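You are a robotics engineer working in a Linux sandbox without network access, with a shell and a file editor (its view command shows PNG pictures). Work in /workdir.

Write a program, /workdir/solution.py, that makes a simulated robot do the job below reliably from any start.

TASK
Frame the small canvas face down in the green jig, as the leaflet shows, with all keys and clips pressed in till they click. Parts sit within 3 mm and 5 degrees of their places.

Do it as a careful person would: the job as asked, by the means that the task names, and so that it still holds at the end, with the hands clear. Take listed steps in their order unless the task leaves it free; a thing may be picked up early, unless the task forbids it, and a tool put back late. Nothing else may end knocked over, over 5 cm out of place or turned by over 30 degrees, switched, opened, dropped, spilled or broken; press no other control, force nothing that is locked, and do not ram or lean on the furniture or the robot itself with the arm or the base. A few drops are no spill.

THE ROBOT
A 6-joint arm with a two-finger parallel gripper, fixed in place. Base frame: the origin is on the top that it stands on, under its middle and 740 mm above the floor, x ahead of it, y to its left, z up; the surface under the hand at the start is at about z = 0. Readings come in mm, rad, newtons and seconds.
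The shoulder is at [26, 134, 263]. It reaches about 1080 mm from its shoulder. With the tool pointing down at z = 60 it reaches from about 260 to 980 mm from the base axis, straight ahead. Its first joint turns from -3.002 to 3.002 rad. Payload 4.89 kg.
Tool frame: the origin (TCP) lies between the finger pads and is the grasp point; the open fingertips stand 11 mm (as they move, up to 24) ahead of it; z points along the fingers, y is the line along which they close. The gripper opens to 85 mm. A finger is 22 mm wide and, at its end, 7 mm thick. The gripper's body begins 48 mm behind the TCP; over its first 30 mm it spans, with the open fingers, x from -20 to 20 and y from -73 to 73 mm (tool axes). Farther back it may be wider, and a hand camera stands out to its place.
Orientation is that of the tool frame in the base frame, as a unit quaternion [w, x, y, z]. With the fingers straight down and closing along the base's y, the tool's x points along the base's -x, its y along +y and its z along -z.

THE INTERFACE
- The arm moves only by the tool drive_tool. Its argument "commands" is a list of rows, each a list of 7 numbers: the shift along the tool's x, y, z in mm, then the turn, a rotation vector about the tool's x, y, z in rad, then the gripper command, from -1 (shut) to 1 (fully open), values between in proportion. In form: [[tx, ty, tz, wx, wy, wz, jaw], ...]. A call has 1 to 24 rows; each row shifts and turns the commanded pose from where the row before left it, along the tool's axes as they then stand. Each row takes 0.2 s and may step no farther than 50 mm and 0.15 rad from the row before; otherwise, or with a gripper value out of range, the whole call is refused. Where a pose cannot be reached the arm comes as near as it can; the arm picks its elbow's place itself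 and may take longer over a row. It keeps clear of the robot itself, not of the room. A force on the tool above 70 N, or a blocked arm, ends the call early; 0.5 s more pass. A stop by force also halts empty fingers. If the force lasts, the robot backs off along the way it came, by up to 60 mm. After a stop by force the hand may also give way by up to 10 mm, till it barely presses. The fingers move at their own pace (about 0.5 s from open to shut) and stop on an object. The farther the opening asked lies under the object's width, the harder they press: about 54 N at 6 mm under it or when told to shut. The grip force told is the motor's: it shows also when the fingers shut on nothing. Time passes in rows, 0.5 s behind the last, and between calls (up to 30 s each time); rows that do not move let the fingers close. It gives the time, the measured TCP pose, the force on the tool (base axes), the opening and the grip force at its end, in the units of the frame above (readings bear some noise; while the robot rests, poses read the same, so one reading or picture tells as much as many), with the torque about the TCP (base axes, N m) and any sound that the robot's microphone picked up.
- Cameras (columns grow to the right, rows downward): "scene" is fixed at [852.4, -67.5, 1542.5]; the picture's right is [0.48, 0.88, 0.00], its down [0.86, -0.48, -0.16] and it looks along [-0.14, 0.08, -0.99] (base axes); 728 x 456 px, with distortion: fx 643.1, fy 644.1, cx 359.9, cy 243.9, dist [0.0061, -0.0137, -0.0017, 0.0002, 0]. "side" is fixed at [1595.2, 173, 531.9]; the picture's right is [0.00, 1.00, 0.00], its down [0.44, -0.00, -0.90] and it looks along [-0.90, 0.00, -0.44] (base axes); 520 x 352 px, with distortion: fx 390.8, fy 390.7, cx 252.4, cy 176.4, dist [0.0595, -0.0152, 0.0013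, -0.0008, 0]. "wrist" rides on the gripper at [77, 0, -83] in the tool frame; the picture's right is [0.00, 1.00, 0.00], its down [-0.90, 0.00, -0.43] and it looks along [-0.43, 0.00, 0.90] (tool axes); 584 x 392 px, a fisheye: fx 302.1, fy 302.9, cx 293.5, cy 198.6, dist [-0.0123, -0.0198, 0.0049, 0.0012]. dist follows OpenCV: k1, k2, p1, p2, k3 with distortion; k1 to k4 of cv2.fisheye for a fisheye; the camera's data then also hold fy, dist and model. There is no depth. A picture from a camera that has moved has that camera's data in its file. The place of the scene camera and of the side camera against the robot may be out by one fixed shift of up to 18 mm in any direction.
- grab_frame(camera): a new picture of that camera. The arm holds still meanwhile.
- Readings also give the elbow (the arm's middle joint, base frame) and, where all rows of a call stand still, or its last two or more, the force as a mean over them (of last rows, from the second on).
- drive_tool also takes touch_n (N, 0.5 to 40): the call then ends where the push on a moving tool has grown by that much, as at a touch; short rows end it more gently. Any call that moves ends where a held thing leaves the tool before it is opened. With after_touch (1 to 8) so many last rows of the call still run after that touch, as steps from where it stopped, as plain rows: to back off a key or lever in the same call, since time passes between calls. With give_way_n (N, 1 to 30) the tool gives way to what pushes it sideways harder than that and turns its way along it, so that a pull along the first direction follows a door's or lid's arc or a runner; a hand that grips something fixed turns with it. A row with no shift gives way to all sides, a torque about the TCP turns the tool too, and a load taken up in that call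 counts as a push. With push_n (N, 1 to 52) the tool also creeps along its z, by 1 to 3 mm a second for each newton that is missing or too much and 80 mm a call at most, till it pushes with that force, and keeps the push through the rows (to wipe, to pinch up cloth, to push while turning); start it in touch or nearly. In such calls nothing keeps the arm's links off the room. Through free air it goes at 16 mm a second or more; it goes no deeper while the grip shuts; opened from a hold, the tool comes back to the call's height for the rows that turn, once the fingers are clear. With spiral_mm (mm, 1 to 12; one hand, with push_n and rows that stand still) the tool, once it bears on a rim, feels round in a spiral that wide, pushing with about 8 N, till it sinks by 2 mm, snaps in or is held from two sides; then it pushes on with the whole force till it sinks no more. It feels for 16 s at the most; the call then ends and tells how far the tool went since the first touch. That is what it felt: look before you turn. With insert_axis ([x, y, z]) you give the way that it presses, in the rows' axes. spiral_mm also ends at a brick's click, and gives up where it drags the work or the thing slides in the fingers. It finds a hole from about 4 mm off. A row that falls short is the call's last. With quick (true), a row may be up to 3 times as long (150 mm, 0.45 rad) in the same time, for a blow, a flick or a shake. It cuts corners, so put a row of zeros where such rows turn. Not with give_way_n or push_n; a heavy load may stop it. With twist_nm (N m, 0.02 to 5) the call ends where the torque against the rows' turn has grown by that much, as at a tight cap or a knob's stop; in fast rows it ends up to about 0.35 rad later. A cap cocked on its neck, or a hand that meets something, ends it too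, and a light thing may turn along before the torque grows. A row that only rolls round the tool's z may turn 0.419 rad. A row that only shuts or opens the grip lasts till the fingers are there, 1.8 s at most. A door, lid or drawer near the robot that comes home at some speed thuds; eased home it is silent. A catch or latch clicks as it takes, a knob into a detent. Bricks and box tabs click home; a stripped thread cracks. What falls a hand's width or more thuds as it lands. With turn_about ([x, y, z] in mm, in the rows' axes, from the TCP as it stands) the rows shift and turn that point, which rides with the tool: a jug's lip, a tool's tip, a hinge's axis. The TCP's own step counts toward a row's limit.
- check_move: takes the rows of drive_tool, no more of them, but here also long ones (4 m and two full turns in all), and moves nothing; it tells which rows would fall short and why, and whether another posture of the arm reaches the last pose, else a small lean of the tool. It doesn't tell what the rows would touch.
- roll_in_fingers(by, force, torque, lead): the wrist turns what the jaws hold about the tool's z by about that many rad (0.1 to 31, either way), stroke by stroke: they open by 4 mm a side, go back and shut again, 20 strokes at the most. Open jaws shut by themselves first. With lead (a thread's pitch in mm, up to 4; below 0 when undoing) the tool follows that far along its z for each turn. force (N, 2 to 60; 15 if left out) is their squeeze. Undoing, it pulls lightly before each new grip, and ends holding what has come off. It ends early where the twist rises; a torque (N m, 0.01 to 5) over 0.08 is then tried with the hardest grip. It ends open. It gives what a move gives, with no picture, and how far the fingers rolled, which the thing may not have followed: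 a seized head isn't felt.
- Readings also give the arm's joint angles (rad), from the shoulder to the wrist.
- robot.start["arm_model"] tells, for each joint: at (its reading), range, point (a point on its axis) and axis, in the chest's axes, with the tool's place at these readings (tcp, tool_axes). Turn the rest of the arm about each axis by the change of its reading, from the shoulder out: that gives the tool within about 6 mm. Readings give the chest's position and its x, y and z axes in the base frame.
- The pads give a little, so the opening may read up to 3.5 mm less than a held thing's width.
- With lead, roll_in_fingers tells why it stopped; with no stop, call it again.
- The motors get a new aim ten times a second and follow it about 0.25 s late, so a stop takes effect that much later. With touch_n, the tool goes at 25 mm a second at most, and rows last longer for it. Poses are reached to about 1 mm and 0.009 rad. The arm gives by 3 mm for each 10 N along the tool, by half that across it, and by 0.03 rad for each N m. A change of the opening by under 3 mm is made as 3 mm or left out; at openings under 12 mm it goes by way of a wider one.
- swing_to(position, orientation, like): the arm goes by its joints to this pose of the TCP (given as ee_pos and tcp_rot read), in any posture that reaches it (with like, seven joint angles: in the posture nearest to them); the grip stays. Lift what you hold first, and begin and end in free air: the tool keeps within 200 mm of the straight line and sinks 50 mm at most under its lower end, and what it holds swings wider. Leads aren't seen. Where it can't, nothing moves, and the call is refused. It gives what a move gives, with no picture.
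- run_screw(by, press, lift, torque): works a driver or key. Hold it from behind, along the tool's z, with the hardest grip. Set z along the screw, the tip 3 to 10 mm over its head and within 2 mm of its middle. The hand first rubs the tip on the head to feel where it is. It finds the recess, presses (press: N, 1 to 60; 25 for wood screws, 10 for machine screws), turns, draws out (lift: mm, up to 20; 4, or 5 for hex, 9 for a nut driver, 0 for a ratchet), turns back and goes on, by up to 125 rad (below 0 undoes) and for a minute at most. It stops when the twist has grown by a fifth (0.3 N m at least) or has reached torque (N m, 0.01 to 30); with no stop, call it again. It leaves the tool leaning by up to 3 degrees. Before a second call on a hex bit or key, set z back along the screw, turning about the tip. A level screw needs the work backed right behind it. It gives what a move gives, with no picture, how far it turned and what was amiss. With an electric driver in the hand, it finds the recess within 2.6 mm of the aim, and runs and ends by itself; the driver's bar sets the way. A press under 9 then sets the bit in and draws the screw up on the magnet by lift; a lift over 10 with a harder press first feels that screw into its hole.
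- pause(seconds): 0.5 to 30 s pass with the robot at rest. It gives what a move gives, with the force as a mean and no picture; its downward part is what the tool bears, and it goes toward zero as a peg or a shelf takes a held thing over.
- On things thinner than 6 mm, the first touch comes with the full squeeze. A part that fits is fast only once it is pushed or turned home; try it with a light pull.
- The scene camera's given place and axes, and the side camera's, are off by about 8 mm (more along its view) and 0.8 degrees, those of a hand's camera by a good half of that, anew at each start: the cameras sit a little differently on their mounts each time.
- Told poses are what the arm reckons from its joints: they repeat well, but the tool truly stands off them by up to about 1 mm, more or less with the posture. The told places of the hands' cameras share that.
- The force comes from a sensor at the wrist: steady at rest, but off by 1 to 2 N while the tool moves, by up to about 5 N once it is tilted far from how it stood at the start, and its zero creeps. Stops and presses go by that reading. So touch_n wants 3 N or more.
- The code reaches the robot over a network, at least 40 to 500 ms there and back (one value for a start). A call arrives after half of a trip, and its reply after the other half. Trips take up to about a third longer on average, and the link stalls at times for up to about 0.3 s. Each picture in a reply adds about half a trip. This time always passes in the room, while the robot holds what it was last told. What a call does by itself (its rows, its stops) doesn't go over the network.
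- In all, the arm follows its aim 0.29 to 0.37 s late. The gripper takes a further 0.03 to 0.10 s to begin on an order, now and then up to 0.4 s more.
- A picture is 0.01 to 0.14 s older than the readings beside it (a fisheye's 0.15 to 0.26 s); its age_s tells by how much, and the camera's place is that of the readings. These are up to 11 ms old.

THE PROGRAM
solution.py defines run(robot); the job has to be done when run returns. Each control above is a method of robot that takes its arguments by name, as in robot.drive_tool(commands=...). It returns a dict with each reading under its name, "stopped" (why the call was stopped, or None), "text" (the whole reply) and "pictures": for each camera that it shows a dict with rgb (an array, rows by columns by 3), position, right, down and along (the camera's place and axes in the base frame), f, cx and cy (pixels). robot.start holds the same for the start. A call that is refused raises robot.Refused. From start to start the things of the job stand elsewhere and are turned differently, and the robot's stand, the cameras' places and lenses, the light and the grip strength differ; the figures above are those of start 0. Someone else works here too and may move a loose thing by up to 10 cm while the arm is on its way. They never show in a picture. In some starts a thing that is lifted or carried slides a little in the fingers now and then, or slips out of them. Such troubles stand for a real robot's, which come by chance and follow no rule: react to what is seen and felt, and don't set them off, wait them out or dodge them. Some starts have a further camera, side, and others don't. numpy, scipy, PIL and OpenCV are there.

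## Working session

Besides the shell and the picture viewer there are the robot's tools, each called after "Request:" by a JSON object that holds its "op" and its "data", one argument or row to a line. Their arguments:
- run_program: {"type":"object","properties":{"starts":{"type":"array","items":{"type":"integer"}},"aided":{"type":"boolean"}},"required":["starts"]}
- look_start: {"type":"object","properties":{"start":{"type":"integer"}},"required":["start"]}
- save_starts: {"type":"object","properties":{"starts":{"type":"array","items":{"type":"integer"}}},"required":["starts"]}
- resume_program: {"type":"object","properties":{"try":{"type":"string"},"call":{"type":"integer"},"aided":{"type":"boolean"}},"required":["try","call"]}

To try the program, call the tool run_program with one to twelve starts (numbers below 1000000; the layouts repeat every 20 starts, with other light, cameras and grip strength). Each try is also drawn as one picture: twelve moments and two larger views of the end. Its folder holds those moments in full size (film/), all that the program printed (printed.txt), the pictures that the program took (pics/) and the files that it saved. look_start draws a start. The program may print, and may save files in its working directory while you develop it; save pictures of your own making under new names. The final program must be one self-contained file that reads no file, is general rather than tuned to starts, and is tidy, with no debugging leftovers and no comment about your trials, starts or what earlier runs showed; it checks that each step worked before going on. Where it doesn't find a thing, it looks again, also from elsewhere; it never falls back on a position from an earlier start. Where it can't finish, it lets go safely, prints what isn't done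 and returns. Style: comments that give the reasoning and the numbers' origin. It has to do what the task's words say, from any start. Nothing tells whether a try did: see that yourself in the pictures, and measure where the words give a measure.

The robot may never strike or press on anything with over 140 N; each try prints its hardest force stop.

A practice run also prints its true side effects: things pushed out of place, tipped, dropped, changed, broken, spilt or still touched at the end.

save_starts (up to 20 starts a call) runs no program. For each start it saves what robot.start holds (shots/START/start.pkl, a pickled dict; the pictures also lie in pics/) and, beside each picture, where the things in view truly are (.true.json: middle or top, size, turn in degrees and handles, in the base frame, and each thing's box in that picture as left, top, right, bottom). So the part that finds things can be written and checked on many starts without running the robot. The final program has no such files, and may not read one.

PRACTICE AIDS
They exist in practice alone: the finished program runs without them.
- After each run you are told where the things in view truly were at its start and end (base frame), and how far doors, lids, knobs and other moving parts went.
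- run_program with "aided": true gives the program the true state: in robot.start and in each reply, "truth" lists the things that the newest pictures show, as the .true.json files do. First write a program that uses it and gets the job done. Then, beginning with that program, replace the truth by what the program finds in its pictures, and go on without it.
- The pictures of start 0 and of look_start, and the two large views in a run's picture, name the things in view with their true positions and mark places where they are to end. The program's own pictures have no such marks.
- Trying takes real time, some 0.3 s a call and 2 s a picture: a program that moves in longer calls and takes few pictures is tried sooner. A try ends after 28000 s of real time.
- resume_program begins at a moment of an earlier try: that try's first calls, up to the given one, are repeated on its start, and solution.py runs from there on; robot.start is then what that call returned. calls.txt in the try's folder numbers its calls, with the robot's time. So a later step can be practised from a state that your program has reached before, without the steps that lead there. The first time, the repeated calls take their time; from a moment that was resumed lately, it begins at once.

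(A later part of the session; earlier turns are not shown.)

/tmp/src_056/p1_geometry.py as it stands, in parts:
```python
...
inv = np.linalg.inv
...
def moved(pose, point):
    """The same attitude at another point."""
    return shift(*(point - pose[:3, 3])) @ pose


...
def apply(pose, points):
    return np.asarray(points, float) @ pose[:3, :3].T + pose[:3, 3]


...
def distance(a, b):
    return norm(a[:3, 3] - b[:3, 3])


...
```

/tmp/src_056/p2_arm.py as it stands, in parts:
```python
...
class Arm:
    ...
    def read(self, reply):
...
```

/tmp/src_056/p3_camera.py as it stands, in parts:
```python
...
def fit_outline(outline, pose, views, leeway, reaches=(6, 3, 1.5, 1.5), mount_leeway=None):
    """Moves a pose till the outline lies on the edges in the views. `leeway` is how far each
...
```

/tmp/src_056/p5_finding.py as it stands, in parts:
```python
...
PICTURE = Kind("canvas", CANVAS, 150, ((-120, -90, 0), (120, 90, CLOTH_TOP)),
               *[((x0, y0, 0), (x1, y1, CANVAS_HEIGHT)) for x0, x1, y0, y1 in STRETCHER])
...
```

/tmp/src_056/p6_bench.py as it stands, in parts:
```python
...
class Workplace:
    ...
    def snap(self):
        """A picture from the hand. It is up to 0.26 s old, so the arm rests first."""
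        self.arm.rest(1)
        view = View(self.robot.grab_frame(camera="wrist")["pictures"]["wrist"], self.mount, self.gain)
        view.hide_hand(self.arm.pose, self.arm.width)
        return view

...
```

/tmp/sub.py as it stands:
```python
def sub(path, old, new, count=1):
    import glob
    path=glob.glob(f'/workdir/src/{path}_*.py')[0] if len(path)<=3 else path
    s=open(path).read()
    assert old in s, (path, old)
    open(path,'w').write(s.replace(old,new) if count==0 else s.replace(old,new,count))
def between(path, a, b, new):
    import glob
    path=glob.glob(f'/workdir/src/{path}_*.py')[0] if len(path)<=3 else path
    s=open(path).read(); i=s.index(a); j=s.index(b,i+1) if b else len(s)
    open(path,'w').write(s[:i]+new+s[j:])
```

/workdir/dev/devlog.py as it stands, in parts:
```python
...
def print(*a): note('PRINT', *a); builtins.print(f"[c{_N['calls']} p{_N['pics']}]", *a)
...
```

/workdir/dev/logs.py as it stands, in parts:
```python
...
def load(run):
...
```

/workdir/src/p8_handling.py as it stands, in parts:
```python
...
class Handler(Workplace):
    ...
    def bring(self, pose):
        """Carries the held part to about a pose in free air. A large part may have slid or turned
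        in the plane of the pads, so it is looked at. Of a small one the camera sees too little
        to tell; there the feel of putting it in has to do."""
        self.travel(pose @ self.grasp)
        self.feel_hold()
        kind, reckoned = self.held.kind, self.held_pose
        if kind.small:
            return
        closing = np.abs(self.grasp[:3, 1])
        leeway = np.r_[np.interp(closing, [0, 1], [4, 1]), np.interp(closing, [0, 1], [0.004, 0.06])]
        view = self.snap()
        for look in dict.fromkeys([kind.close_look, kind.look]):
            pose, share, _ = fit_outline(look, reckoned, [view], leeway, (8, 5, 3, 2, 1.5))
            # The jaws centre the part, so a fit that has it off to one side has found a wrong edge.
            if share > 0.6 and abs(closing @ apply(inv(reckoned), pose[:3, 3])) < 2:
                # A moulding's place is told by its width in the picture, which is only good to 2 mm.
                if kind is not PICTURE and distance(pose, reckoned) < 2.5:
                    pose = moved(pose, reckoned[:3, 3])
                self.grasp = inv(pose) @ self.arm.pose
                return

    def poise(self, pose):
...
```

```bash
cd /workdir; cat src/p4*; sed -n 1,179p src/p3*
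```

```text
# ----------------------------------------------------------------------------------------
# The things: sizes in mm, measured with the hand camera and the jaws
# ----------------------------------------------------------------------------------------

# Colour mixes (red, green, blue) in which a material stands out from its surroundings.
WOOD = (1.0, -0.7, 1.0)    # brass and the green plate come out as dark as the bench
WARM = (1.0, 0.0, -0.6)    # wood and gilding alike
WHITE = (0.0, 0.0, 1.0)    # wood and brass have little blue
BENCH_GREY = 60.0          # pictures are scaled so that the bench is this bright


def brass(view):
    """Polished brass shows anything from olive to white, so on the dark bench brightness counts.
    Near wood or cloth only its hue does: that mix is zero for both of them, but grainier."""
    red, green, blue = np.moveaxis(cv2.GaussianBlur(view.rgb, (0, 0), 0.8), -1, 0)
    bright, yellow = view.channel((0.3, 0.7, -0.7)), view.channel((0.3, 0.7, -0.85))
    hue = 3 * (green - blue - 0.83 * (red - green))
    pale = np.uint8((red > 1.3 * BENCH_GREY) & (hue < 0.45 * yellow))
    zoom = view.pose[2, 3] / view.focal[0] / BAR_CELL
    pale = cv2.dilate(backdrop(cv2.resize(pale, None, fx=zoom, fy=zoom)), np.ones((25, 25)))
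    on_pale = np.minimum(yellow, hue).clip(0.15 * BENCH_GREY) + 0.15 * BENCH_GREY  # level with the bench
    return np.where(cv2.resize(pale, red.shape[::-1]), on_pale, bright)


# The jig is screwed to the bench; in its axes (x along it, y to the back) the top spans this.
BENCH_MIDDLE, BENCH_HALF = np.array([0.0, 125.0]), np.array([600.0, 350.0])
PLATE_TOP, BLOCK_TOP = 12.0, 22.2
MOULDING_WIDTH, MOULDING_HEIGHT, LIP_WIDTH, LIP_HEIGHT = 34.0, 24.0, 7.0, 6.0
FRAME_LENGTH, FRAME_WIDTH = 310.0, 250.0
FRAME_TOP = PLATE_TOP + MOULDING_HEIGHT
HOLE_OFFSET = 2.0  # the clip's hole lies so far inward of a moulding's middle line
KEY_HEIGHT, CANVAS_HEIGHT, CLOTH_TOP, CROSSBAR_WIDTH, STRETCHER_WIDTH = 16.0, 18.0, 3.0, 22.0, 28.0
KNOB_WIDTH, KNOB_TOP, TAB_THICKNESS, PIN_LENGTH = 14.0, 12.0, 1.6, 10.0
# The leaflet's origin is the middle of its front edge; BOARD has y up its face.
BOARD = shift(z=2.0) @ turn(x=rad(60))
BOARD_WIDTH, BOARD_LENGTH, FOOT_DEPTH = 420.0, 303.0, 193.0


def at_height(corners, z):
    return np.c_[corners, np.full(len(corners), z)]


def rectangle(x0, x1, y0, y1, z):
    return at_height([(x0, y0), (x1, y0), (x1, y1), (x0, y1)], z)


def circle(x, y, radius, z, sides=10):
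    angles = np.arange(sides) * math.tau / sides
    return at_height(np.c_[x + radius * np.cos(angles), y + radius * np.sin(angles)], z)


def moulding_outline(length):
    """Origin under the middle of the body, y toward the lip. Each mitre has half a dovetail
    slot, 10.4 deep, that widens from 7.6 to 15."""
    middle = np.array([length / 2 - 17, 0.0])
    along, into = np.array([-1, 1]) / math.sqrt(2), np.array([-1, -1]) / math.sqrt(2)
    end = np.array([(length / 2, -17), middle - 3.8 * along, middle - 7.5 * along + 10.4 * into,
                    middle + 7.5 * along + 10.4 * into, middle + 3.8 * along, (length / 2 - 34, 17)])
    return Outline(WOOD, [at_height(np.vstack([end, end[::-1] * [-1, 1]]), MOULDING_HEIGHT)],
                   [circle(0, HOLE_OFFSET, 3.4, MOULDING_HEIGHT)], spacing=20)


def moulding_silhouette(length):
    """For the view from between the fingers, which misses the ends. There the gilded lip may be
    as pale as the wood, so its far edge is used, against the ground."""
    x, lip = length / 2 - 40, 17 + LIP_WIDTH
    sides = [[(-x, -17, MOULDING_HEIGHT), (x, -17, MOULDING_HEIGHT)], [(x, lip, LIP_HEIGHT), (-x, lip, LIP_HEIGHT)]]
    return Outline(WARM, [], [circle(0, HOLE_OFFSET, 3.4, MOULDING_HEIGHT)], sides, spacing=3)


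BLOCK = np.array([(155.8, 125.8), (105.8, 125.8), (105.8, 143.4), (173.4, 143.4), (173.4, 75.8), (155.8, 75.8)])
JIG = Outline(WOOD, [at_height(BLOCK * corner, BLOCK_TOP) for corner in lattice([-1, 1], [-1, 1])])
SCREWS = at_height(lattice([-164.6, 164.6], [-134.6, 134.6]), BLOCK_TOP)  # brass, in the blocks' corners
NOTCH = np.array([(180, 75.8), (155.8, 75.8), (155.8, 125.8), (105.8, 125.8), (105.8, 150)])
GREEN_FACE = at_height(np.vstack([NOTCH, NOTCH[::-1] * [-1, 1], -NOTCH, NOTCH[::-1] * [1, -1]]), 0)
HOLDER = Outline(WOOD, [rectangle(-105, 105, -25, 25, 16)], [circle(x, 0, 3.7, 16) for x in (-75, -25, 25, 75)])
CANVAS = Outline(WHITE, [rectangle(-120, 120, -90, 90, CANVAS_HEIGHT)], pale_sides=True)
LEAFLET = Outline(WHITE, [rectangle(-BOARD_WIDTH / 2, BOARD_WIDTH / 2, 0, BOARD_LENGTH, 0)], spacing=15)
SLOT = Outline(WOOD, [], [at_height([(10.4, -7.5), (10.4, 7.5), (0, 3.8), (-10.4, 7.5), (-10.4, -7.5), (0, -3.8)], 0)])
HOLE = Outline(WOOD, [], [circle(0, 0, 3.3, 0, 16)])
KEY_FACE = Outline(WHITE, [at_height([(10, -7.2), (10, 7.2), (0, 3.6), (-10, 7.2), (-10, -7.2), (0, -3.6)], 8)])
FRAME = Outline(WOOD, [rectangle(-155, 155, -125, 125, FRAME_TOP)],
                [rectangle(-121, 121, -91, 91, FRAME_TOP)], spacing=12)


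class Solid:
    """A small part made of convex prisms, to be drawn and compared with pictures. Each
    prism comes with an anchor; drawing the far anchors first hides what should be hidden."""

    def __init__(self, mix, prisms, attitudes):
        self.mix, self.attitudes = mix, attitudes
        self.anchors = np.array([anchor for _, _, _, anchor in prisms], float)
        self.corners, self.faces, normals = np.zeros((0, 3)), [], []
        for k, (base, z0, z1, _) in enumerate(prisms):
            base, n, first = np.asarray(base, float)[:, :2], len(base), len(self.corners)
            self.corners = np.vstack([self.corners, at_height(base, z0), at_height(base, z1)])
            faces = [np.arange(n), n + np.arange(n)]
            faces += [np.array([i, (i + 1) % n, n + (i + 1) % n, n + i]) for i in range(n)]
            self.faces += [(k, first + face) for face in faces]
            sides = np.cross(at_height(np.roll(base, -1, 0) - base, 0), UP)
            normals += [-UP, UP, *(sides / norm(sides, axis=1, keepdims=True))]
        self.normals = np.array(normals)
        self.on_face = self.corners[[face[0] for _, face in self.faces]]
        self.middle = (self.corners.min(0) + self.corners.max(0)) / 2

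    def resting(self, attitude, point):
        """The pose with its middle over a point and its lowest corner at that point's height."""
        corners = apply(attitude, self.corners - self.middle)
        return shift(*point) @ shift(z=-corners[:, 2].min()) @ attitude @ shift(*-self.middle)

    def draw(self, view, pose, origin, size):
        """Two layers for a square of the picture: cover, and light from above."""
        eye = apply(inv(pose), view.pose[:3, 3])
        pixels = (((view.project(apply(pose, self.corners)) - origin) * 3 + 1) * 16).round().astype(np.int32)
        light = (self.normals @ pose[2, :3]).clip(0) * 255
        facing = np.sum((eye - self.on_face) * self.normals, 1) > 0
        layers = np.zeros((3 * size, 3 * size, 2), np.uint8)
        for prism in np.argsort(-norm(self.anchors - eye, axis=1)):
            for (k, face), shown, shade in zip(self.faces, facing, light):
                if k == prism and shown:
                    cv2.fillConvexPoly(layers, pixels[face], (255, shade), shift=4)
        small = cv2.resize(layers, (size, size), interpolation=cv2.INTER_AREA)
        return cv2.GaussianBlur(small.astype(np.float32) / 255, (0, 0), 1.1)


# The key's origin is its middle, x its long axis. It stands, lies on a side or is on end.
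KEY = Solid(WHITE, [([(0, -3.6), (10, -7.2), (10, 7.2), (0, 3.6)], -8, 8, (5, 0, 0)),
                    ([(0, 3.6), (-10, 7.2), (-10, -7.2), (0, -3.6)], -8, 8, (-5, 0, 0))],
            [np.eye(4), turn(x=math.pi / 2), turn(y=math.pi / 2)])
# The clip's origin is on its pin, under the tab; x runs along the tab, z toward the knob.
# It lies on either side, leans on something or stands on its knob; it rests on its pin and
# either end of the tab, hangs on an edge, or rests on its knob with the tab straight up.
CLIP = Solid(brass, [(circle(0, 0, 2.8, 0, 12), -PIN_LENGTH, 0, (0, 0, -0.8)),
                     (rectangle(-7, 27, -7, 7, 0), 0, TAB_THICKNESS, (0, 0, 0.8)),
                     (circle(0, 0, KNOB_WIDTH / 2, 0, 16), TAB_THICKNESS, KNOB_TOP, (0, 0, 2.4))],
             [turn(x=rad(a)) for a in (90, -90, 125, -125, 55, -55, 180)] + [turn(y=rad(a)) for a in (22, 0, -66, -90)])
# Attitudes that tip any way, about 30 degrees apart, for a part that leans on something.
TIPPED = [turn(x=rad(x)) @ turn(y=rad(y)) for y in (-60, -30, 0, 30, 60)
          for x in range(0, 360, 30 if abs(y) < 60 else 60)]
BARS = [cv2.line(np.zeros((31, 31), np.uint8), (15 - x, 15 - y), (15 + x, 15 + y), 1)
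        for x, y in circle(0, 0, 15, 0, 36)[:18, :2].round().astype(int).tolist()]
BAR_CELL = 1.5  # mm a pixel, which makes the bars longer than any small part


def backdrop(image):
    """What is long or wide in an image: bench, plate, mouldings and their edges."""
    return np.max([cv2.morphologyEx(image, cv2.MORPH_OPEN, bar) for bar in BARS], 0)


class Patch:
    """The square of a picture round a small part, in that part's colour mix, less the backdrop.
    What is darker than the backdrop says nothing: shadows, or white for a brass part."""

    def __init__(self, view, solid, point, radius):
        self.view, self.solid = view, solid
        self.size = 2 * math.ceil(radius * view.scale(point)) + 1
        self.origin = view.project(point).round() - self.size // 2
        margin = math.ceil(30 * view.scale(point))
        steps = np.arange(-margin, self.size + margin)
        pixels = self.origin + np.dstack(np.meshgrid(steps, steps))
        image = cv2.GaussianBlur(view.channel(solid.mix), (0, 0), 0.7)
        image = cv2.remap(image, pixels.astype(np.float32), None, cv2.INTER_NEAREST)
        usable = view.shows(pixels)
        image[~usable] = np.percentile(image[usable], 30) if usable.any() else 0.0
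        cells = round(len(steps) / view.scale(point) / BAR_CELL)
        behind = backdrop(cv2.resize(image, (cells, cells), interpolation=cv2.INTER_AREA))
        inner = np.s_[margin:-margin, margin:-margin]
        self.image, self.usable = np.maximum(image - cv2.resize(behind, image.shape), 0)[inner], usable[inner]

    def draw(self, pose):
        return self.solid.draw(self.view, pose, self.origin, self.size)

    def near(self, pose, margin=4.0):
        """The pixels on and just round the part, so that its neighbours do not count."""
        cover = (self.draw(pose)[..., 0] < 0.3).astype(np.uint8)
        return self.usable & (cv2.distanceTransform(cover, cv2.DIST_L2, 3) < margin * self.view.scale(pose[:3, 3]))

    def colour(self, pose, glints=True):
        """Mean colour of the brighter third of what the part covers, with or without what is
        overexposed: that has lost its hue."""
        row, column = np.nonzero((self.draw(pose)[..., 0] > 0.6) & self.usable)
        covered = row + int(self.origin[1]), column + int(self.origin[0])
        colours, sound = self.view.rgb[covered], ~self.view.overexposed[covered]
        if not glints and sound.sum() >= 3:
            colours = colours[sound]
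        return colours[np.argsort(-colours[:, 1])[:1 + len(colours) // 3]].mean(0) if len(colours) else np.ones(3)

    def misses(self, pose, pixels):
        """What the drawing leaves unexplained; the squares sum to 1 where it explains nothing."""
        wanted = self.image[pixels] - self.image[pixels].mean()
        layers = self.draw(pose)[pixels]
        layers = layers - layers.mean(0)
        weights = np.linalg.solve(layers.T @ layers + 1e-3 * np.eye(2), layers.T @ wanted)
        if weights.sum() < 0:
            weights *= 0
        return (wanted - layers @ weights) / (norm(wanted) + 1e-6)


def fit_solid(solid, pose, views, leeway, rounds=6):
    """Moves a pose, about the part's middle and along the base axes, till the drawing matches
    the views. Returns it with the share of the contrast that it explains."""
    centre = apply(pose, solid.middle)
    pivot = shift(*centre)
    patches = [Patch(view, solid, centre, 28) for view in views]
    spread, free = np.array(leeway, float), np.flatnonzero(leeway)
    probe = np.array([0.35, 0.35, 0.35, 0.03, 0.03, 0.03])  # about a pixel's worth each

    def placed(x):
        return pivot @ wiggle(x) @ inv(pivot) @ pose

    x, match = np.zeros(6), 0.0
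    for _ in range(rounds):
        areas = [(patch, patch.near(placed(x))) for patch in patches]
        areas = [(patch, pixels) for patch, pixels in areas if pixels.sum() > 40]
        if not areas:
            return pose, 0.0

        def misses(x):
            return np.concatenate([patch.misses(placed(x), pixels) for patch, pixels in areas])

        miss = misses(x)
        match = 1 - miss @ miss / len(areas)
        slopes = np.column_stack([(misses(x + d) - misses(x - d)) / 2 for d in np.diag(probe)[free]])
        prior = 0.03 * probe[free] / spread[free]
        step = -np.linalg.solve(slopes.T @ slopes + np.diag(prior ** 2),
                                slopes.T @ miss + prior ** 2 * x[free] / probe[free])
        x[free] += (1.3 * step).clip(-5, 5) * probe[free]
        if np.abs(step).max() < 0.15:
            break
    return placed(x), match


def search_solid(solid, point, view, attitudes, reach=12.0, keep=4):
    """Tries each attitude at each turn near a point of the ground: [(match, pose)], best first."""
    centre = point + 8 * UP
    wide = Patch(view, solid, centre, 22 + reach)
    margin = round(reach * view.scale(centre))
    along_ground = inv((view.project(centre + np.eye(3)[:2]) - view.project(centre)).T)
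    found = []
    for attitude in attitudes:
        tries = []
        for yaw in np.arange(0, math.tau, rad(15)):
            pose = solid.resting(turn(z=yaw) @ attitude, point)
            layers = solid.draw(view, pose, wide.origin + margin, wide.size - 2 * margin)
            # Bright on the lit faces, dark in a band round them, nothing asked farther out.
            look = layers[..., 1] + 0.15 * layers[..., 0]
            look -= cv2.GaussianBlur(look, (0, 0), 3 * view.scale(centre))
            _, score, _, spot = cv2.minMaxLoc(cv2.matchTemplate(wide.image, look / norm(look), cv2.TM_CCORR))
            tries.append((score, shift(*along_ground @ (np.array(spot) - margin)) @ pose))
        found += sorted(tries, key=lambda t: -t[0])[:2]
    found.sort(key=lambda t: -t[0])
    fits = [fit_solid(solid, pose, [view], (3, 3, 0, 0, 0, 0.3), 4)[::-1] for _, pose in found[:keep]]
    return sorted(fits, key=lambda t: -t[0])


def fit_freely(solid, pose, views):
    """For a small part that may lean or hang on something: each attitude that suits the first
    view is slid along the line of sight till it suits the second, then set free altogether."""
    centre, fits = apply(pose, solid.middle), []
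    ground = np.r_[centre[:2], apply(pose, solid.corners)[:, 2].min()]
    for _, guess in search_solid(solid, ground, views[0], solid.attitudes + TIPPED, keep=12):
        sight = apply(guess, solid.middle) - views[0].pose[:3, 3]
        patch = Patch(views[1], solid, apply(guess, solid.middle), 44)
        slid = [shift(*sight * height / sight[2]) @ guess for height in np.arange(-20, 21, 1.5)]
        guess = max(slid, key=lambda pose: np.sum(patch.image * patch.draw(pose).sum(-1)))
        fits.append(fit_solid(solid, guess, views, (3, 3, 3, 0.25, 0.25, 0.25), 10))
    return max(fits, key=lambda fit: fit[1])


# ----------------------------------------------------------------------------------------
# Pictures
# ----------------------------------------------------------------------------------------

def wiggle(x):
    """A small change of pose: three shifts, then three turns."""
    return shift(*x[:3]) @ turn(*x[3:6])


class View:
    """One picture with its camera. `mount` corrects the told place of the camera."""

    def __init__(self, picture, mount=np.eye(4), gain=1.0):
        self.rgb = picture["rgb"].astype(np.float32) * np.float32(gain)
        self.overexposed = picture["rgb"].max(2) >= 245
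        self.told = np.eye(4)
        self.told[:3] = np.column_stack([picture[k] for k in ("right", "down", "along", "position")])
        self.pose = self.told @ mount
        self.focal = np.array([picture["f"], picture.get("fy", picture["f"])])
        self.middle = np.array([picture["cx"], picture["cy"]])
        self.bend = picture.get("dist", np.zeros(5))
        self.fisheye = picture.get("model") == "fisheye"
        rows, columns = np.indices(self.rgb.shape[:2])
        # The fisheye's picture fades to black a little over 1 rad from its axis.
        self.usable = (np.hypot(columns - self.middle[0], rows - self.middle[1])
                       < 1.02 * self.focal[0]).astype(np.uint8)
        self.usable[:3] = self.usable[-3:] = self.usable[:, :3] = self.usable[:, -3:] = 0
        self.field = self.usable  # what the hand leaves in view
        self.channels = {}

    def project(self, points, pose=None):
        pose = self.pose if pose is None else pose
        p = (points - pose[:3, 3]) @ pose[:3, :3]
        off, k = np.hypot(p[..., 0], p[..., 1]) + 1e-9, self.bend
        angle = np.minimum(np.arctan2(off, p[..., 2]), 1.4)
        if self.fisheye:
            a = angle * angle
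            radius = angle * (1 + a * (k[0] + a * (k[1] + a * (k[2] + a * k[3]))))
        else:
            radius = np.tan(angle)  # the fixed camera only gives first guesses
        return self.middle + self.focal * p[..., :2] * (radius / off)[..., None]

    def scale(self, point):
        """Pixels to the mm at a point."""
        return self.focal[0] / norm(point - self.pose[:3, 3])

    def hide(self, points, margin=3):
        hull = cv2.convexHull(self.project(points).round().astype(np.int32))
        cv2.fillConvexPoly(self.usable, hull, 0)
        cv2.polylines(self.usable, [hull], True, 0, 2 * margin + 1)

    def hide_sheet(self, box):
        """Piece by piece, as the lens bends a long edge."""
        count = np.ceil(box.half / 35).astype(int)
        for piece in lattice(*map(range, count)):
            corners = (2 * (piece + lattice([0, 1], [0, 1], [0, 1])) / count - 1) * box.half
            self.hide(apply(box.pose, corners), 1)

    def hide_hand(self, tool, opening):
        fingers = finger_points(opening)
        for side in (-1, 1):
            self.hide(apply(tool, fingers[side * fingers[:, 1] > 0]))
            linkage = lattice([-18, 18], side * np.array([opening / 2 + 3, opening / 2 + 32]),
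                              [finger_reach(opening) - 37, -60])
            self.hide(apply(tool, linkage))
        self.hide(apply(tool, lattice([-20, 20], [-60, 60], [-48, -60])))
        self.field = self.usable.copy()

    def shows(self, pixels):
        column, row = np.moveaxis(pixels.round().astype(int), -1, 0)
        return self.usable[row.clip(0, len(self.usable) - 1), column.clip(0, self.usable.shape[1] - 1)] > 0

    def channel(self, mix):
        """The picture in a colour mix: weights for red, green and blue, or a function of the view."""
        if not callable(mix):
            return self.rgb @ np.float32(mix)
        if mix not in self.channels:
            self.channels[mix] = mix(self)
        return self.channels[mix]

    def from_above(self, image, points):
        """The image as it lies on a grid of points, and where that is in view."""
        pixels = self.project(points).astype(np.float32)
        return cv2.remap(image, pixels[..., 0], pixels[..., 1], cv2.INTER_LINEAR), self.shows(pixels)


def ground_grid(pose, size, cell):
    """Points of a grid round a pose; columns run along its x, rows along its y."""
    x, y = (np.arange(-round(s / 2 / cell), round(s / 2 / cell) + 1) * cell for s in size)
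    return apply(pose, np.dstack([*np.meshgrid(x, y), np.zeros((len(y), len(x)))]))


class Outline:
    """Edges of a thing's flat faces, as points with their outward directions. The face is
    the brighter side of each edge in the colour mix. `holes` are dark within, and single
    `lines` have the face on their left. With `pale_sides` an edge does not show where the
    side below it is in view."""

    def __init__(self, mix, faces, holes=(), lines=(), spacing=8.0, pale_sides=False):
        self.mix, self.faces, self.holes, self.pale_sides = mix, faces, holes, pale_sides
        edges = [(a, b, UP) for a, b in np.array(lines, float)]
        for corners, sign in [(f, 1) for f in faces] + [(h, -1) for h in holes]:
            following = np.roll(corners, -1, 0)
            edges += [(a, b, sign * np.cross(corners, following).sum(0)) for a, b in zip(corners, following)]
        points, outward = [], []
        for a, b, normal in edges:
            count = max(1, round(norm(b - a) / min(spacing, max(2.5, norm(b - a) / 4))))
            out = np.cross(b - a, normal)
            points += [a + (b - a) * t for t in np.linspace(0, 1, count + 2)[1:-1]]
            outward += [out / norm(out)] * count
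        self.points, self.outward = np.array(points), np.array(outward)


def find_edges(view, image, points, outward, along, reach):
    """For points on a model's edges: the picture's edges within `reach` mm of them.
    Returns the places, the edges' normals, and which points were seen and found."""
    pixels = view.project(points)
    tangent = view.project(points + 0.5 * along) - pixels
    normal = tangent[:, ::-1] * [1, -1] / norm(tangent, axis=1, keepdims=True)
    stride = np.sum(normal * (view.project(points + outward) - pixels), 1)
    normal *= np.sign(stride)[:, None]
    span = np.clip(np.abs(stride) * reach, 1.5, 30.0)
    steps = np.arange(-math.ceil(span.max()) - 2, math.ceil(span.max()) + 2.1, 0.5)
    probes = pixels[:, None] + normal[:, None] * steps[:, None]
    profile = map_coordinates(image, [probes[..., 1], probes[..., 0]], order=1, mode="nearest")
    drop = profile[:, :-4] - profile[:, 4:]  # over 2 pixels
    steps = steps[2:-2]
    peak = (drop >= np.roll(drop, 1, 1)) & (drop > np.roll(drop, -1, 1)) & (np.abs(steps) <= span[:, None])
    best = np.argmax(peak * drop * (1 - 0.4 * (steps / span[:, None]) ** 2).clip(0), 1).clip(1, len(steps) - 2)
    index = np.arange(len(points))
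    before, top, after = (drop[index, best + k] for k in (-1, 0, 1))
    offset = steps[best] + 0.25 * (before - after) / np.minimum(before - 2 * top + after, -1e-6)
    seen = view.shows(pixels)
    places = pixels + normal * offset.clip(-31, 31)[:, None]
    # An edge must drop by a sixth of the bright side, which grain and wood figure do not.
    found = seen & peak[index, best] & (top > 0.16 * profile[index, best] + 3) & view.shows(places)
    return places, normal, seen, found


def fit_outline(outline, pose, views, leeway, reaches=(6, 3, 1.5, 1.5), mount_leeway=None):
    """Moves a pose till the outline lies on the edges in the views. `leeway` is how far each
    of its six freedoms is expected to be off; `mount_leeway` frees the camera's mount too.
    Returns the pose, the share of the visible edge points that agree, and the mount's change."""
    spread = np.r_[leeway, np.zeros(6) if mount_leeway is None else mount_leeway]
    free = np.flatnonzero(spread)
    images = [cv2.GaussianBlur(view.channel(outline.mix), (0, 0), 0.7) for view in views]
    x, share = np.zeros(12), 0.0
    for reach in reaches:
        now, mount = pose @ wiggle(x), wiggle(x[6:])
        points, outward = apply(now, outline.points), outline.outward @ now[:3, :3].T
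        edges = []
        for view, image in zip(views, images):
            kept, view.pose = view.pose, view.pose @ mount
            places, normal, seen, found = find_edges(view, image, points, outward, np.cross(now[:3, 2], outward), reach)
            if outline.pale_sides:
                seen &= np.sum((view.pose[:3, 3] - points) * outward, 1) < 0
            edges.append((places, normal, seen, found & seen))
            view.pose = kept

        def misses(x):
            points, mount = apply(pose @ wiggle(x), outline.points), wiggle(x[6:])
            return np.concatenate([np.sum((view.project(points[found], view.pose @ mount) - places[found])
                                          * normal[found], 1)
                                   for view, (places, normal, _, found) in zip(views, edges)])

        miss = misses(x)
        if len(miss) < 8:
            return pose, 0.0, np.eye(4)
        slopes = np.column_stack([(misses(x + 0.01 * spread[k] * np.eye(12)[k]) - miss) / 0.01 for k in free])
        step = np.zeros(len(free))
        for width in np.geomspace(max(0.5, reach), 0.4, 8):  # outliers lose weight bit by bit
            weight = 4 / (1 + ((miss + slopes @ step) / width) ** 2) / (1 + width ** 2)
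            step = -np.linalg.solve(slopes.T * weight @ slopes + np.eye(len(free)),
                                    slopes.T * weight @ miss + x[free] / spread[free])
        x[free] += step * spread[free]
        share = np.sum(np.abs(misses(x)) < 1.2) / sum(seen.sum() for _, _, seen, _ in edges)
    return pose @ wiggle(x), share, wiggle(x[6:])
```

```bash
cd /workdir; cat src/p9*
```

```text
# ----------------------------------------------------------------------------------------
# The job, in the leaflet's order: long mouldings, short ones, keys, canvas, clips
# ----------------------------------------------------------------------------------------

TRIES = 20  # for each part
FORCES = (8, 14, 20, 27, 35, 43, 50)  # N; push fits take up to 45


class Seat:
    """Where a part belongs, in the axes of the jig or of the frame."""

    def __init__(self, kind, pose):
        self.kind, self.pose = kind, pose
        self.part, self.done, self.tries = None, False, 0
        self.fast = False  # the part has been pressed home once

    def vacate(self):
        self.part.placed = False
        self.part.failures += 0.5
        self.part, self.done, self.fast = None, False, False


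def all_seats():
    x, y = (FRAME_LENGTH - MOULDING_WIDTH) / 2, (FRAME_WIDTH - MOULDING_WIDTH) / 2  # the middle lines
    sides = [turn(z=rad(angle)) @ shift(y=-off) for angle, off in ((180, y), (0, y), (90, x), (-90, x))]
    seats = [Seat(kind, raised(side, PLATE_TOP)) for kind, side in zip((LONG, LONG, SHORT, SHORT), sides)]
    seats += [Seat(KEYS, level((x * i, y * j, FRAME_TOP - KEY_HEIGHT / 2), -i * j * rad(45)))
              for i, j in ((1, 1), (-1, -1), (1, -1), (-1, 1))]
    seats += [Seat(PICTURE, shift(z=PLATE_TOP + LIP_HEIGHT))]
    return seats + [Seat(CLIPS, side @ level((0, HOLE_OFFSET, FRAME_TOP), rad(90))) for side in sides]


class Framer(Handler):
    def __init__(self, robot):
        super().__init__(robot)
        self.seats = all_seats()
        self.frame = None  # once laid, it has 0.8 mm of play each way in the jig

    def place_of(self, seat):
        return (self.jig if seat.kind in (LONG, SHORT) else self.frame) @ seat.pose

    # ---- getting a part into the hand

    def goals(self, seat):
        """Where a part may be let go. Keys and canvas fit either way round, and a clip can be
        turned once it is in its hole. A key is held by its upper half, so it goes half in."""
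        turns = {KEYS: (0, 180), PICTURE: (0, 180), CLIPS: sorted(range(-165, 181, 15), key=abs)}
        place = raised(self.place_of(seat), {KEYS: KEY_HEIGHT / 2 + 1, CLIPS: 1.0}.get(seat.kind, 0))
        return [place @ turn(z=rad(angle)) for angle in turns.get(seat.kind, [0])]

    def plan_fitting(self, part, seat, boxes):
        grasps = self.reachable(part, grasps_of(part, *FITTING_FACES[part.kind]), boxes)
        return self.plan(part, grasps, self.goals(seat), boxes)

    def seat_holds(self, pose, seat, boxes):
        """The holds that a part lying this way up offers and that have room at the seat."""
        grasps = grasps_of(Thing(seat.kind, pose, 1.0, None), *FITTING_FACES[seat.kind])
        return [g for g, gap in zip(grasps, self.hold_room(self.goals(seat), grasps, boxes).max(0)) if gap > LEAST_ROOM]

    def plan_two_goes(self, part, seat, boxes):
        """A plan to lay the part where it can then be taken as the seat needs it, even if it
        comes to lie a little askew. Failing that, any open spot is a step forward."""
        def handy(spots):
            holds = self.seat_holds(spots[0], seat, boxes)
            turned = [[moved(turn(z=angle) @ spot, spot[:3, 3]) for spot in spots] for angle in (-0.12, 0.12)]
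            room = np.min([self.hold_room(poses, holds, boxes).max(1, initial=0) for poses in turned], 0)
            return [spot for spot, gap in zip(spots, room) if gap > LEAST_ROOM]

        plan = self.plan_aside(part, boxes, pick=handy)
        if plan or not self.seat_is_open(part, seat, boxes):
            return plan
        return self.plan_aside(part, boxes, pick=lambda spots: [s for s in spots if distance(s, part.pose) > 50])

    def seat_is_open(self, part, seat, boxes):
        return bool(self.seat_holds(righted(part.pose, HANDY_WAYS_UP[part.kind][0]), seat, boxes))

    def frame_in_reach(self, boxes):
        """Whether an upright hand has room over each corner and side of the frame."""
        return all(self.room([hand_pose(apply(self.jig, (x, y, 95)), yaw) for yaw in np.radians(range(0, 360, 45))],
                             46, boxes, 5).max() > 5 for x, y in lattice([-138, 0, 138], [-108, 108]))

    def make_way(self, part, seat):
        """Moves whatever keeps the hand from a part: a neighbour, else the leaflet."""
        def possible(boxes):
            return self.can_take(part, boxes, rough) and self.seat_is_open(part, seat, boxes)

        rough = part.failures >= 1  # such holds are apt to slip, so room for a proper one is sought first
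        part.failures += 0.5
        around = [Box(pose, (-60, -60, -60), (60, 60, 60), 60) for pose in (part.pose, self.place_of(seat))]
        near = sorted((thing for thing in self.in_the_way(around) if thing is not part and thing.failures < 2),
                      key=lambda thing: min(box.gap(thing.points()).min() for box in part.boxes()))
        for thing in near:
            if possible(self.boxes(part, thing)) and self.plan_aside(thing, self.boxes(thing), around):
                return self.set_aside(thing, around)
        if possible(self.boxes(part, leaflet=False)):
            return self.shift_leaflet(self.leaflet_places(), lambda b: self.frame_in_reach(b) and possible(b), part)
        if near and possible(self.boxes(part, *near, leaflet=False)):
            return self.set_aside(near[0], around)
        part.failures += 0.5
        raise Failed(f"a {part.kind.name} cannot be taken where it lies")

    def fetch(self, seat):
        """Takes a part with a hold that suits the seat, and returns the pose it is to get."""
        def promise(part):
            plan = self.plan_fitting(part, seat, self.boxes(part))
            ease = 0.03 * (1 + plan.worth) if plan else 0
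            return min(part.best, 0.88) + 0.02 * part.sure - 0.06 * part.failures + ease

        for _ in range(5):
            self.search(seat.kind)
            room = [Box(self.place_of(seat), low, high, 5) for low, high in seat.kind.boxes]
            strays = sorted(self.in_the_way(room), key=lambda thing: thing.kind is seat.kind)
            if strays and strays[0].kind is not seat.kind:
                self.set_aside(strays[0])
                continue
            part = strays[0] if strays else max(self.loose(seat.kind), key=promise)
            self.inspect(part)
            plan = self.plan_fitting(part, seat, self.boxes(part))
            if plan:
                self.take(part, plan.grasp)
                return plan.goal
            plan = self.plan_two_goes(part, seat, self.boxes(part))
            if plan:
                self.take(part, plan.grasp)
                self.set_down(plan.goal)
            else:
                self.make_way(part, seat)
        raise Failed(f"no {seat.kind.name} could be taken as it is needed")

    # ---- putting parts in; each is true if the part is down in its place

    def height_over(self, goal):
        return self.held_pose[2, 3] - goal[2, 3]

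    def lay_moulding(self, goal):
        """The blocks leave 0.8 mm each way, less than the arm is true to. So one end dips in
        well clear of its block and is led into its corner; then the other end clears its own.
        The commands overshoot by 1 to 2 mm, which the arm's give takes up."""
        span = (FRAME_LENGTH if self.held.kind is LONG else FRAME_WIDTH) - MOULDING_WIDTH

        def at(along, first, second):
            """For each end: how far it is inward of its place, and how far above it."""
            yaw, tilt = np.subtract(first, second) / span
            return goal @ shift(along, *np.add(first, second) / 2) @ turn(y=-tilt, z=yaw)

        # Outside its place the moulding passes the mitres, down to just over the 10 mm high blocks.
        self.bring(goal @ shift(0, -5, 32))
        self.poise(goal @ shift(0, -5, 29))
        if self.guide(goal @ shift(0, -5, 15), 3, touch_n=4) and self.height_over(goal) > 18:
            return False
        self.guide(at(-5, (2.5, 15), (-7, 15)), 1.5)
        self.guide(at(-5, (2.5, 2), (-7, 15)), 2)
        self.guide(at(1.8, (-0.5, 2), (-7, 15)), 1)
        self.guide(at(1.8, (-1.5, 2), (3, 15)), 1)  # in from over the block, against the mitre
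        self.guide(at(1.5, (-1.5, 0), (3, 6)), 2)
        self.guide(at(1.0, (-1.5, 0), (-3, 6)), 1)  # out against the block, or lip would land on lip
        self.guide(at(0.5, (-1.5, 0), (-2, -1)), 2)
        if self.height_over(goal) > 2.5:
            return False
        self.guide(goal @ shift(y=-0.3), 2)
        return True

    def sink(self, goal, start, end, enough, force):
        """Lowers the held part from `start` to `end` mm over its goal. If it bears on a rim
        while more than `enough` too high, it feels round for the opening."""
        self.poise(raised(goal, start))
        unloaded = self.arm.force[2]  # the sensor is off by up to 5 N with the hand tilted far
        if self.guide(raised(goal, end), 1.2, touch_n=4) and self.height_over(goal) > enough:
            self.guide(raised(goal, end), 0.6, touch_n=force + 1)  # on the chamfer it only needs more push
        if self.height_over(goal) > enough:
            self.arm.push(max(force + unloaded, 2.0), spiral=4)
        if self.height_over(goal) > enough:
            self.feel_hold()
            return False
        return True

    def set_key(self, goal):
        """With the key 25 mm over the slot the camera sees both, so that its own error drops out."""
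        self.bring(raised(goal, KEY_HEIGHT / 2 + 24))
        slot, share, _ = fit_outline(SLOT, raised(goal, -1), [self.snap()], (1, 1, 0, 0, 0, 0.01), (2.5, 2, 1.5))
        return self.sink(raised(slot, 1) if share > 0.5 else goal, KEY_HEIGHT / 2 + 6, 0.5, 4, 10)

    def lay_canvas(self, goal):
        self.bring(raised(goal, CANVAS_HEIGHT + 10))
        return self.sink(goal, CANVAS_HEIGHT + 4, -1, 4, 8)

    def stand_clip(self, goal):
        """The pin has 0.4 mm of play. Between the fingers the camera sees both hole and knob."""
        self.bring(raised(goal, PIN_LENGTH + 14))
        view, across = self.snap(), self.arm.pose[:3, 1]
        hole, share, _ = fit_outline(HOLE, raised(goal, -1), [view], (1.5, 1.5, 0, 0, 0, 0), (2.5, 2, 1.5))
        off = knob_offset(view, apply(self.held_pose, KNOB_TOP * UP), across) * across
        return self.sink(shift(*-off) @ raised(hole, 1) if share > 0.7 else goal, PIN_LENGTH + 3, 1.5, 4, 7)

    # ---- finishing and checking

    def check_frame(self, seat=None):
        """Looks whether each moulding that was laid lies in its place, and where the frame is."""
        self.set_jaws(85)
        view = self.look(apply(self.jig, (0, 0, FRAME_TOP)), 310)
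        keyed = any(seat.part for seat in self.seats if seat.kind is KEYS)
        amiss = []
        for seat in [seat for seat in self.seats[:4] if seat.part and not keyed]:
            place = self.place_of(seat)
            pose, share, _ = fit_outline(seat.kind.look, place, [view], (2, 2, 0, 0, 0, 0.01), (4, 3, 2, 1.5))
            seat.part.pose = pose
            if share < 0.45 or distance(pose, place) > 2.5 or norm(turn_between(pose, place)) > rad(1):
                amiss.append(seat.kind.name)
                seat.vacate()
        self.update(view)
        if amiss:
            raise Failed(f"a {amiss[0]} does not lie in its place")
        if all(seat.part for seat in self.seats[:4]):
            self.frame, _, _ = fit_outline(FRAME, self.jig, [view], (0.8, 0.8, 0, 0, 0, 0.004), (3, 2, 1.5))

    def press(self, top):
        """Presses on a point with the shut fingertips, harder step by step, till a click is
        heard. Returns whether it was, and how far above the point the fingertips ended."""
        arm = self.arm
        self.set_jaws(0)
        # With its elbow bent by over 2.55 rad the arm chatters on a hard stop. Leaning the hand
        # by 12 degrees opens the elbow; it then presses with the outer edge of one fingertip.
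        tools = np.array([hand_pose(top, yaw) @ turn(x=lean) @ shift(y=-7 * np.sign(lean), z=-finger_reach(0))
                          for yaw, lean in lattice(np.radians(range(0, 360, 15)), np.radians([0, -12, 12]))])
        costs = 20 * np.maximum(posture(tools)[0][:, 2] - 2.54, 0) + 50 * (1 + tools[:, 2, 2])
        costs += [0.3 * norm(turn_between(arm.aim, tool)) for tool in tools]
        tool = tools[np.where(self.room(raised(tools, 3), 0, self.boxes()) > 0, costs, 99).argmin()]
        self.travel(raised(tool, 18))
        arm.settle(raised(tool, 18), 0.5)
        before = arm.clicks
        arm.nudge(-18 * UP, 2.5, touch_n=4)
        for force in FORCES:
            # What stands high is cocked or beside its place, and only gets a light push.
            if arm.clicks > before or force > 15 and arm.pose[2, 3] > tool[2, 3] + 4:
                break
            arm.push(force)
        height = arm.pose[2, 3] - tool[2, 3]
        arm.lift_off(20)
        return arm.clicks > before, height

    def press_key(self, seat):
        top = apply(self.place_of(seat), KEY_HEIGHT / 2 * UP)
        clicked, height = self.press(top)
        if clicked and height < 2:
            return
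        self.set_jaws(85)
        view = self.look(top, 160)
        _, share, _ = fit_outline(KEY_FACE, self.place_of(seat), [view], (1, 1, 0, 0, 0, 0.02), (2.5, 2, 1.5))
        if share < 0.5 or height > 4:
            seat.vacate()
            self.update(view, [KEYS])
            raise Failed("a key is not in its slot")
        if height > 0.3:  # flush after the hardest push, it has clicked before or unheard
            raise Failed("a key did not click")

    def check_canvas(self, seat):
        self.set_jaws(85)
        place = self.place_of(seat)
        view = self.look(place[:3, 3], 300)
        pose, share, _ = fit_outline(CANVAS, place, [view], (2, 2, 3, 0.03, 0.03, 0.01), (4, 3, 2, 1.5))
        off = pose[:3, 3] - place[:3, 3]
        if share < 0.6 or norm(off[:2]) > 3 or off[2] > 3 or norm(turn_between(pose, place)) > rad(1.5):
            seat.vacate()
            self.update(view)
            raise Failed("the canvas does not lie in the frame")

    def turn_clip(self, part, place):
        """Takes the standing clip by its knob, the fingertips above its tab, and turns it."""
        arm = self.arm
        grasps = [Grasp(hand_pose((3 + finger_reach(KNOB_WIDTH)) * UP, yaw), 26, KNOB_WIDTH, 1.0)
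                  for yaw in np.radians(range(0, 360, 30))]
        plan = self.plan(part, self.reachable(part, grasps, self.boxes(part)), [place], self.boxes(part))
        if not plan:
            raise Failed("there is no room to turn a clip")
        self.set_jaws(plan.grasp.opening)
        self.travel(raised(part.pose @ plan.grasp.tool, self.hover_height(part, plan.grasp)))
        self.close_on(part, plan.grasp)
        try:
            arm.follow(glide(arm.aim, place @ inv(part.pose) @ arm.aim, finger_points(KNOB_WIDTH), 5, 0.12))
        finally:
            self.let_go()

    def press_clip(self, seat):
        """The tab is turned over the canvas first, for a clip that has clicked is fast."""
        place = self.place_of(seat)
        for _ in range(4):
            view = self.look(place[:3, 3], 150)
            pose = find_tab(view, place[:3, 3])
            if pose is None:
                seat.vacate()
                self.update(view, [CLIPS])
                raise Failed("a clip does not stand in its hole")
            seat.part.pose = pose
            if norm(turn_between(pose, place)) < rad(4.5 if seat.fast else 2.5):
                break
            self.turn_clip(seat.part, moved(place, pose[:3, 3]))
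        else:
            raise Failed("a clip's tab does not point inward")
        clicked, height = self.press(np.r_[pose[:2, 3], FRAME_TOP + KNOB_TOP])
        if not clicked and not -4 < height < 0:  # before the click it stands a millimetre higher
            raise Failed("a clip did not click")

    def fill(self, seat):
        put_in, finish = {LONG: (self.lay_moulding, self.check_frame), SHORT: (self.lay_moulding, self.check_frame),
                          KEYS: (self.set_key, self.press_key), PICTURE: (self.lay_canvas, self.check_canvas),
                          CLIPS: (self.stand_clip, self.press_clip)}[seat.kind]
        if not seat.part:
            if seat.kind is PICTURE:
                self.check_frame()  # the keys have drawn the frame together
            goal = self.fetch(seat)
            for _ in range(2):
                if put_in(goal):
                    break
                self.arm.nudge(15 * UP, 5)
            else:
                raise Failed(f"a {seat.kind.name} did not go into its place")
            seat.part, self.held.placed = self.held, True
            self.let_go()
            seat.part.pose = moved(goal, self.place_of(seat)[:3, 3])
        finish(seat)
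        seat.done, seat.fast = True, seat.kind.small

    # ---- the whole job

    def set_up(self):
        self.calibrate(self.get_bearings())
        self.leaflet_home = self.leaflet
        self.survey(RIGHT_SIDE)

    def free_shoulder(self):
        """The leaflet may stand so near the robot that the arm cannot swing to the mouldings."""
        hands = np.array([hand_pose(apply(self.jig, (x, y, 100)), 0) for x, y in ((-500, -80), (-400, 120))])
        needed = np.nanmin(posture(hands)[0][:, 0])
        if self.swing_range(self.boxes())[0] > needed:
            self.shift_leaflet(self.leaflet_places(),
                               lambda boxes: self.swing_range(boxes)[0] < needed and self.frame_in_reach(boxes))

    def put_leaflet_back(self):
        if distance(self.leaflet, self.leaflet_home) > 15:
            self.shift_leaflet(self.leaflet_home[None], lambda boxes: True)

    def persist(self, step, tries):
        """Repeats a step till it works, with the hand made free between the tries."""
        trouble = None
        for _ in range(tries):
            try:
                if trouble:
                    self.recover(trouble)
                return step()
            except TROUBLES as failure:
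                trouble = str(failure)
                print("trying again:", trouble)
        raise Failed(trouble)

    def next_part(self):
        seat = next(seat for seat in self.seats if not seat.done)
        seat.tries += 1
        if seat.tries <= TRIES:
            self.fill(seat)

    def assemble(self):
        self.persist(self.set_up, 3)
        self.persist(self.free_shoulder, TRIES)
        self.survey(LEFT_SIDE)
        while not all(seat.done for seat in self.seats):
            pops = self.arm.pops
            self.persist(self.next_part, TRIES)
            if self.arm.pops > pops:  # a push fit has come undone, so all are pressed again
                for seat in self.seats:
                    seat.done &= not seat.fast
            if any(seat.tries > TRIES for seat in self.seats):
                raise Failed("a part keeps coming out of its place")

    def withdraw(self):
        """Leaves the hand empty, open and well above the work."""
        arm = self.arm
        if self.held:
            try:
                self.recover("")
            except TROUBLES:
                if self.held:  # straight down onto whatever is there, so that it does not fall
                    arm.nudge(-self.held_pose[2, 3] * UP, 3, touch_n=4)
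                    self.let_go()
        self.back_off()
        if self.leaflet_home is not None:
            try:
                self.persist(self.put_leaflet_back, 8)
            except Failed:
                print("not done: the leaflet is not back in its place")
            self.set_jaws(85)
            self.look(self.jig[:3, 3], 360)


def run(robot):
    framer = Framer(robot)
    try:
        framer.assemble()
    except TROUBLES as trouble:
        print("giving up:", trouble)
    try:
        framer.withdraw()
    except TROUBLES as trouble:
        print("the hand stays where it is:", trouble)
    missing = [seat.kind.name for seat in framer.seats if not seat.done]
    print("not done: " + ", ".join(missing) if missing else "the canvas is framed")
```

```bash
cd /workdir; export OMP_NUM_THREADS=1; cat > /tmp/e1.py <<'EOF'
exec(open('/tmp/sub.py').read())
sub('p8','''        view = self.snap()
        for look in dict.fromkeys([kind.close_look, kind.look]):
            pose, share, _ = fit_outline(look, reckoned, [view], leeway, (8, 5, 3, 2, 1.5))
            # The jaws centre the part, so a fit that has it off to one side has found a wrong edge.
            if share > 0.6 and abs(closing @ apply(inv(reckoned), pose[:3, 3])) < 2:
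                # A moulding's place is told by its width in the picture, which is only good to 2 mm.
                if kind is not PICTURE and distance(pose, reckoned) < 2.5:
                    pose = moved(pose, reckoned[:3, 3])
                self.grasp = inv(pose) @ self.arm.pose
                return
''','''        view, found, least = self.snap(), reckoned, 0.6
        for look in dict.fromkeys([kind.close_look, kind.look]):
            pose, share, _ = fit_outline(look, reckoned, [view], leeway, (8, 5, 3, 2, 1.5))
            # The jaws centre the part, so a fit that has it off to one side has found a wrong edge.
            if share > least and abs(closing @ apply(inv(reckoned), pose[:3, 3])) < 2:
                found, least = pose, share + 0.05  # the coarser outline has to fit clearly better
        # A moulding's place is told by its width in the picture, which is only good to 2 mm.
        if kind is not PICTURE and distance(found, reckoned) < 2.5:
            found = moved(found, reckoned[:3, 3])
        self.grasp = inv(found) @ self.arm.pose
''')
EOF
python3 /tmp/e1.py; grep -n "def bring" -A 24 src/p8*; grep -n "def held_pose" -B1 -A2 src/p8*; python3 - <<'EOF'
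import pickle, numpy as np
rows=pickle.load(open('/tmp/b3.pkl','rb'))
for run,i,k,out in rows:
    least=0.6; pick=None
    for j,o in enumerate(out):
        if o[0]>least and abs(o[1])<2: pick=j; least=o[0]+0.05
    if pick!=0: print(run,i,k,pick,*[o.round(2).tolist() for o in out])
EOF
```

```text
230:    def bring(self, pose):
231-        """Carries the held part to about a pose in free air. A large part may have slid or turned
232-        in the plane of the pads, so it is looked at. Of a small one the camera sees too little
233-        to tell; there the feel of putting it in has to do."""
234-        self.travel(pose @ self.grasp)
235-        self.feel_hold()
236-        kind, reckoned = self.held.kind, self.held_pose
237-        if kind.small:
238-            return
239-        closing = np.abs(self.grasp[:3, 1])
240-        leeway = np.r_[np.interp(closing, [0, 1], [4, 1]), np.interp(closing, [0, 1], [0.004, 0.06])]
241-        view, found, least = self.snap(), reckoned, 0.6
242-        for look in dict.fromkeys([kind.close_look, kind.look]):
243-            pose, share, _ = fit_outline(look, reckoned, [view], leeway, (8, 5, 3, 2, 1.5))
244-            # The jaws centre the part, so a fit that has it off to one side has found a wrong edge.
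245-            if share > least and abs(closing @ apply(inv(reckoned), pose[:3, 3])) < 2:
246-                found, least = pose, share + 0.05  # the coarser outline has to fit clearly better
247-        # A moulding's place is told by its width in the picture, which is only good to 2 mm.
248-        if kind is not PICTURE and distance(found, reckoned) < 2.5:
249-            found = moved(found, reckoned[:3, 3])
250-        self.grasp = inv(found) @ self.arm.pose
251-
252-    def poise(self, pose):
253-        """Puts the held part exactly at a pose nearby."""
254-        self.arm.settle(pose @ self.grasp)
221-    @property
222:    def held_pose(self):
223-        return self.arm.pose @ inv(self.grasp)
224-
055_start85 27 short moulding 1 [0.87, 0.07, 0.47, 0.07, 0.95, 0.02, -0.05, -0.09] [0.92, 0.06, -0.01, 0.06, 0.31, -0.01, -0.27, -0.1]
055_start90 30 short moulding 1 [0.82, 0.3, 0.65, 0.3, 0.51, 0.01, -0.73, 0.02] [0.88, 0.3, 0.23, 0.3, 0.89, -0.01, 0.61, -0.01]
056_start103 29 short moulding 1 [0.68, -1.78, -6.78, -1.78, -15.49, -0.05, 0.0, -0.04] [0.95, 0.08, 0.67, 0.08, -5.47, -0.01, 0.1, -0.07]
056_start103 30 short moulding 1 [0.56, 0.78, 4.87, 0.76, 5.99, -0.02, -2.61, -0.7] [0.8, 1.62, 9.75, 1.59, 10.38, -0.03, -6.43, -0.01]
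056_start96 30 short moulding 1 [0.66, -1.55, 7.98, -1.55, -11.34, -0.05, -0.24, 0.02] [0.91, 0.14, 0.5, 0.14, -2.45, -0.02, 0.21, 0.04]
056_start96 31 short moulding 1 [0.64, 0.24, -1.96, 0.24, 1.37, -0.04, 6.1, -0.11] [0.77, 1.7, -9.01, 1.69, 9.46, -0.03, 6.34, -0.14]
056_start96 39 short moulding 1 [0.78, -2.15, -6.69, -2.15, -16.13, -0.03, 0.38, 0.06] [0.94, 0.17, -0.84, 0.17, -1.87, -0.02, 0.53, 0.11]
056_start96 40 short moulding 1 [0.79, -2.39, -6.47, -2.37, -16.88, -0.03, 0.28, -0.25] [0.94, 0.0, -0.71, 0.0, -2.26, -0.01, 0.68, -0.24]
056_start96 44 short moulding 1 [0.68, -1.73, 8.24, -1.73, -9.09, -0.05, -0.48, 0.18] [0.91, 0.02, 0.54, 0.02, -0.48, -0.01, 0.09, 0.17]
```

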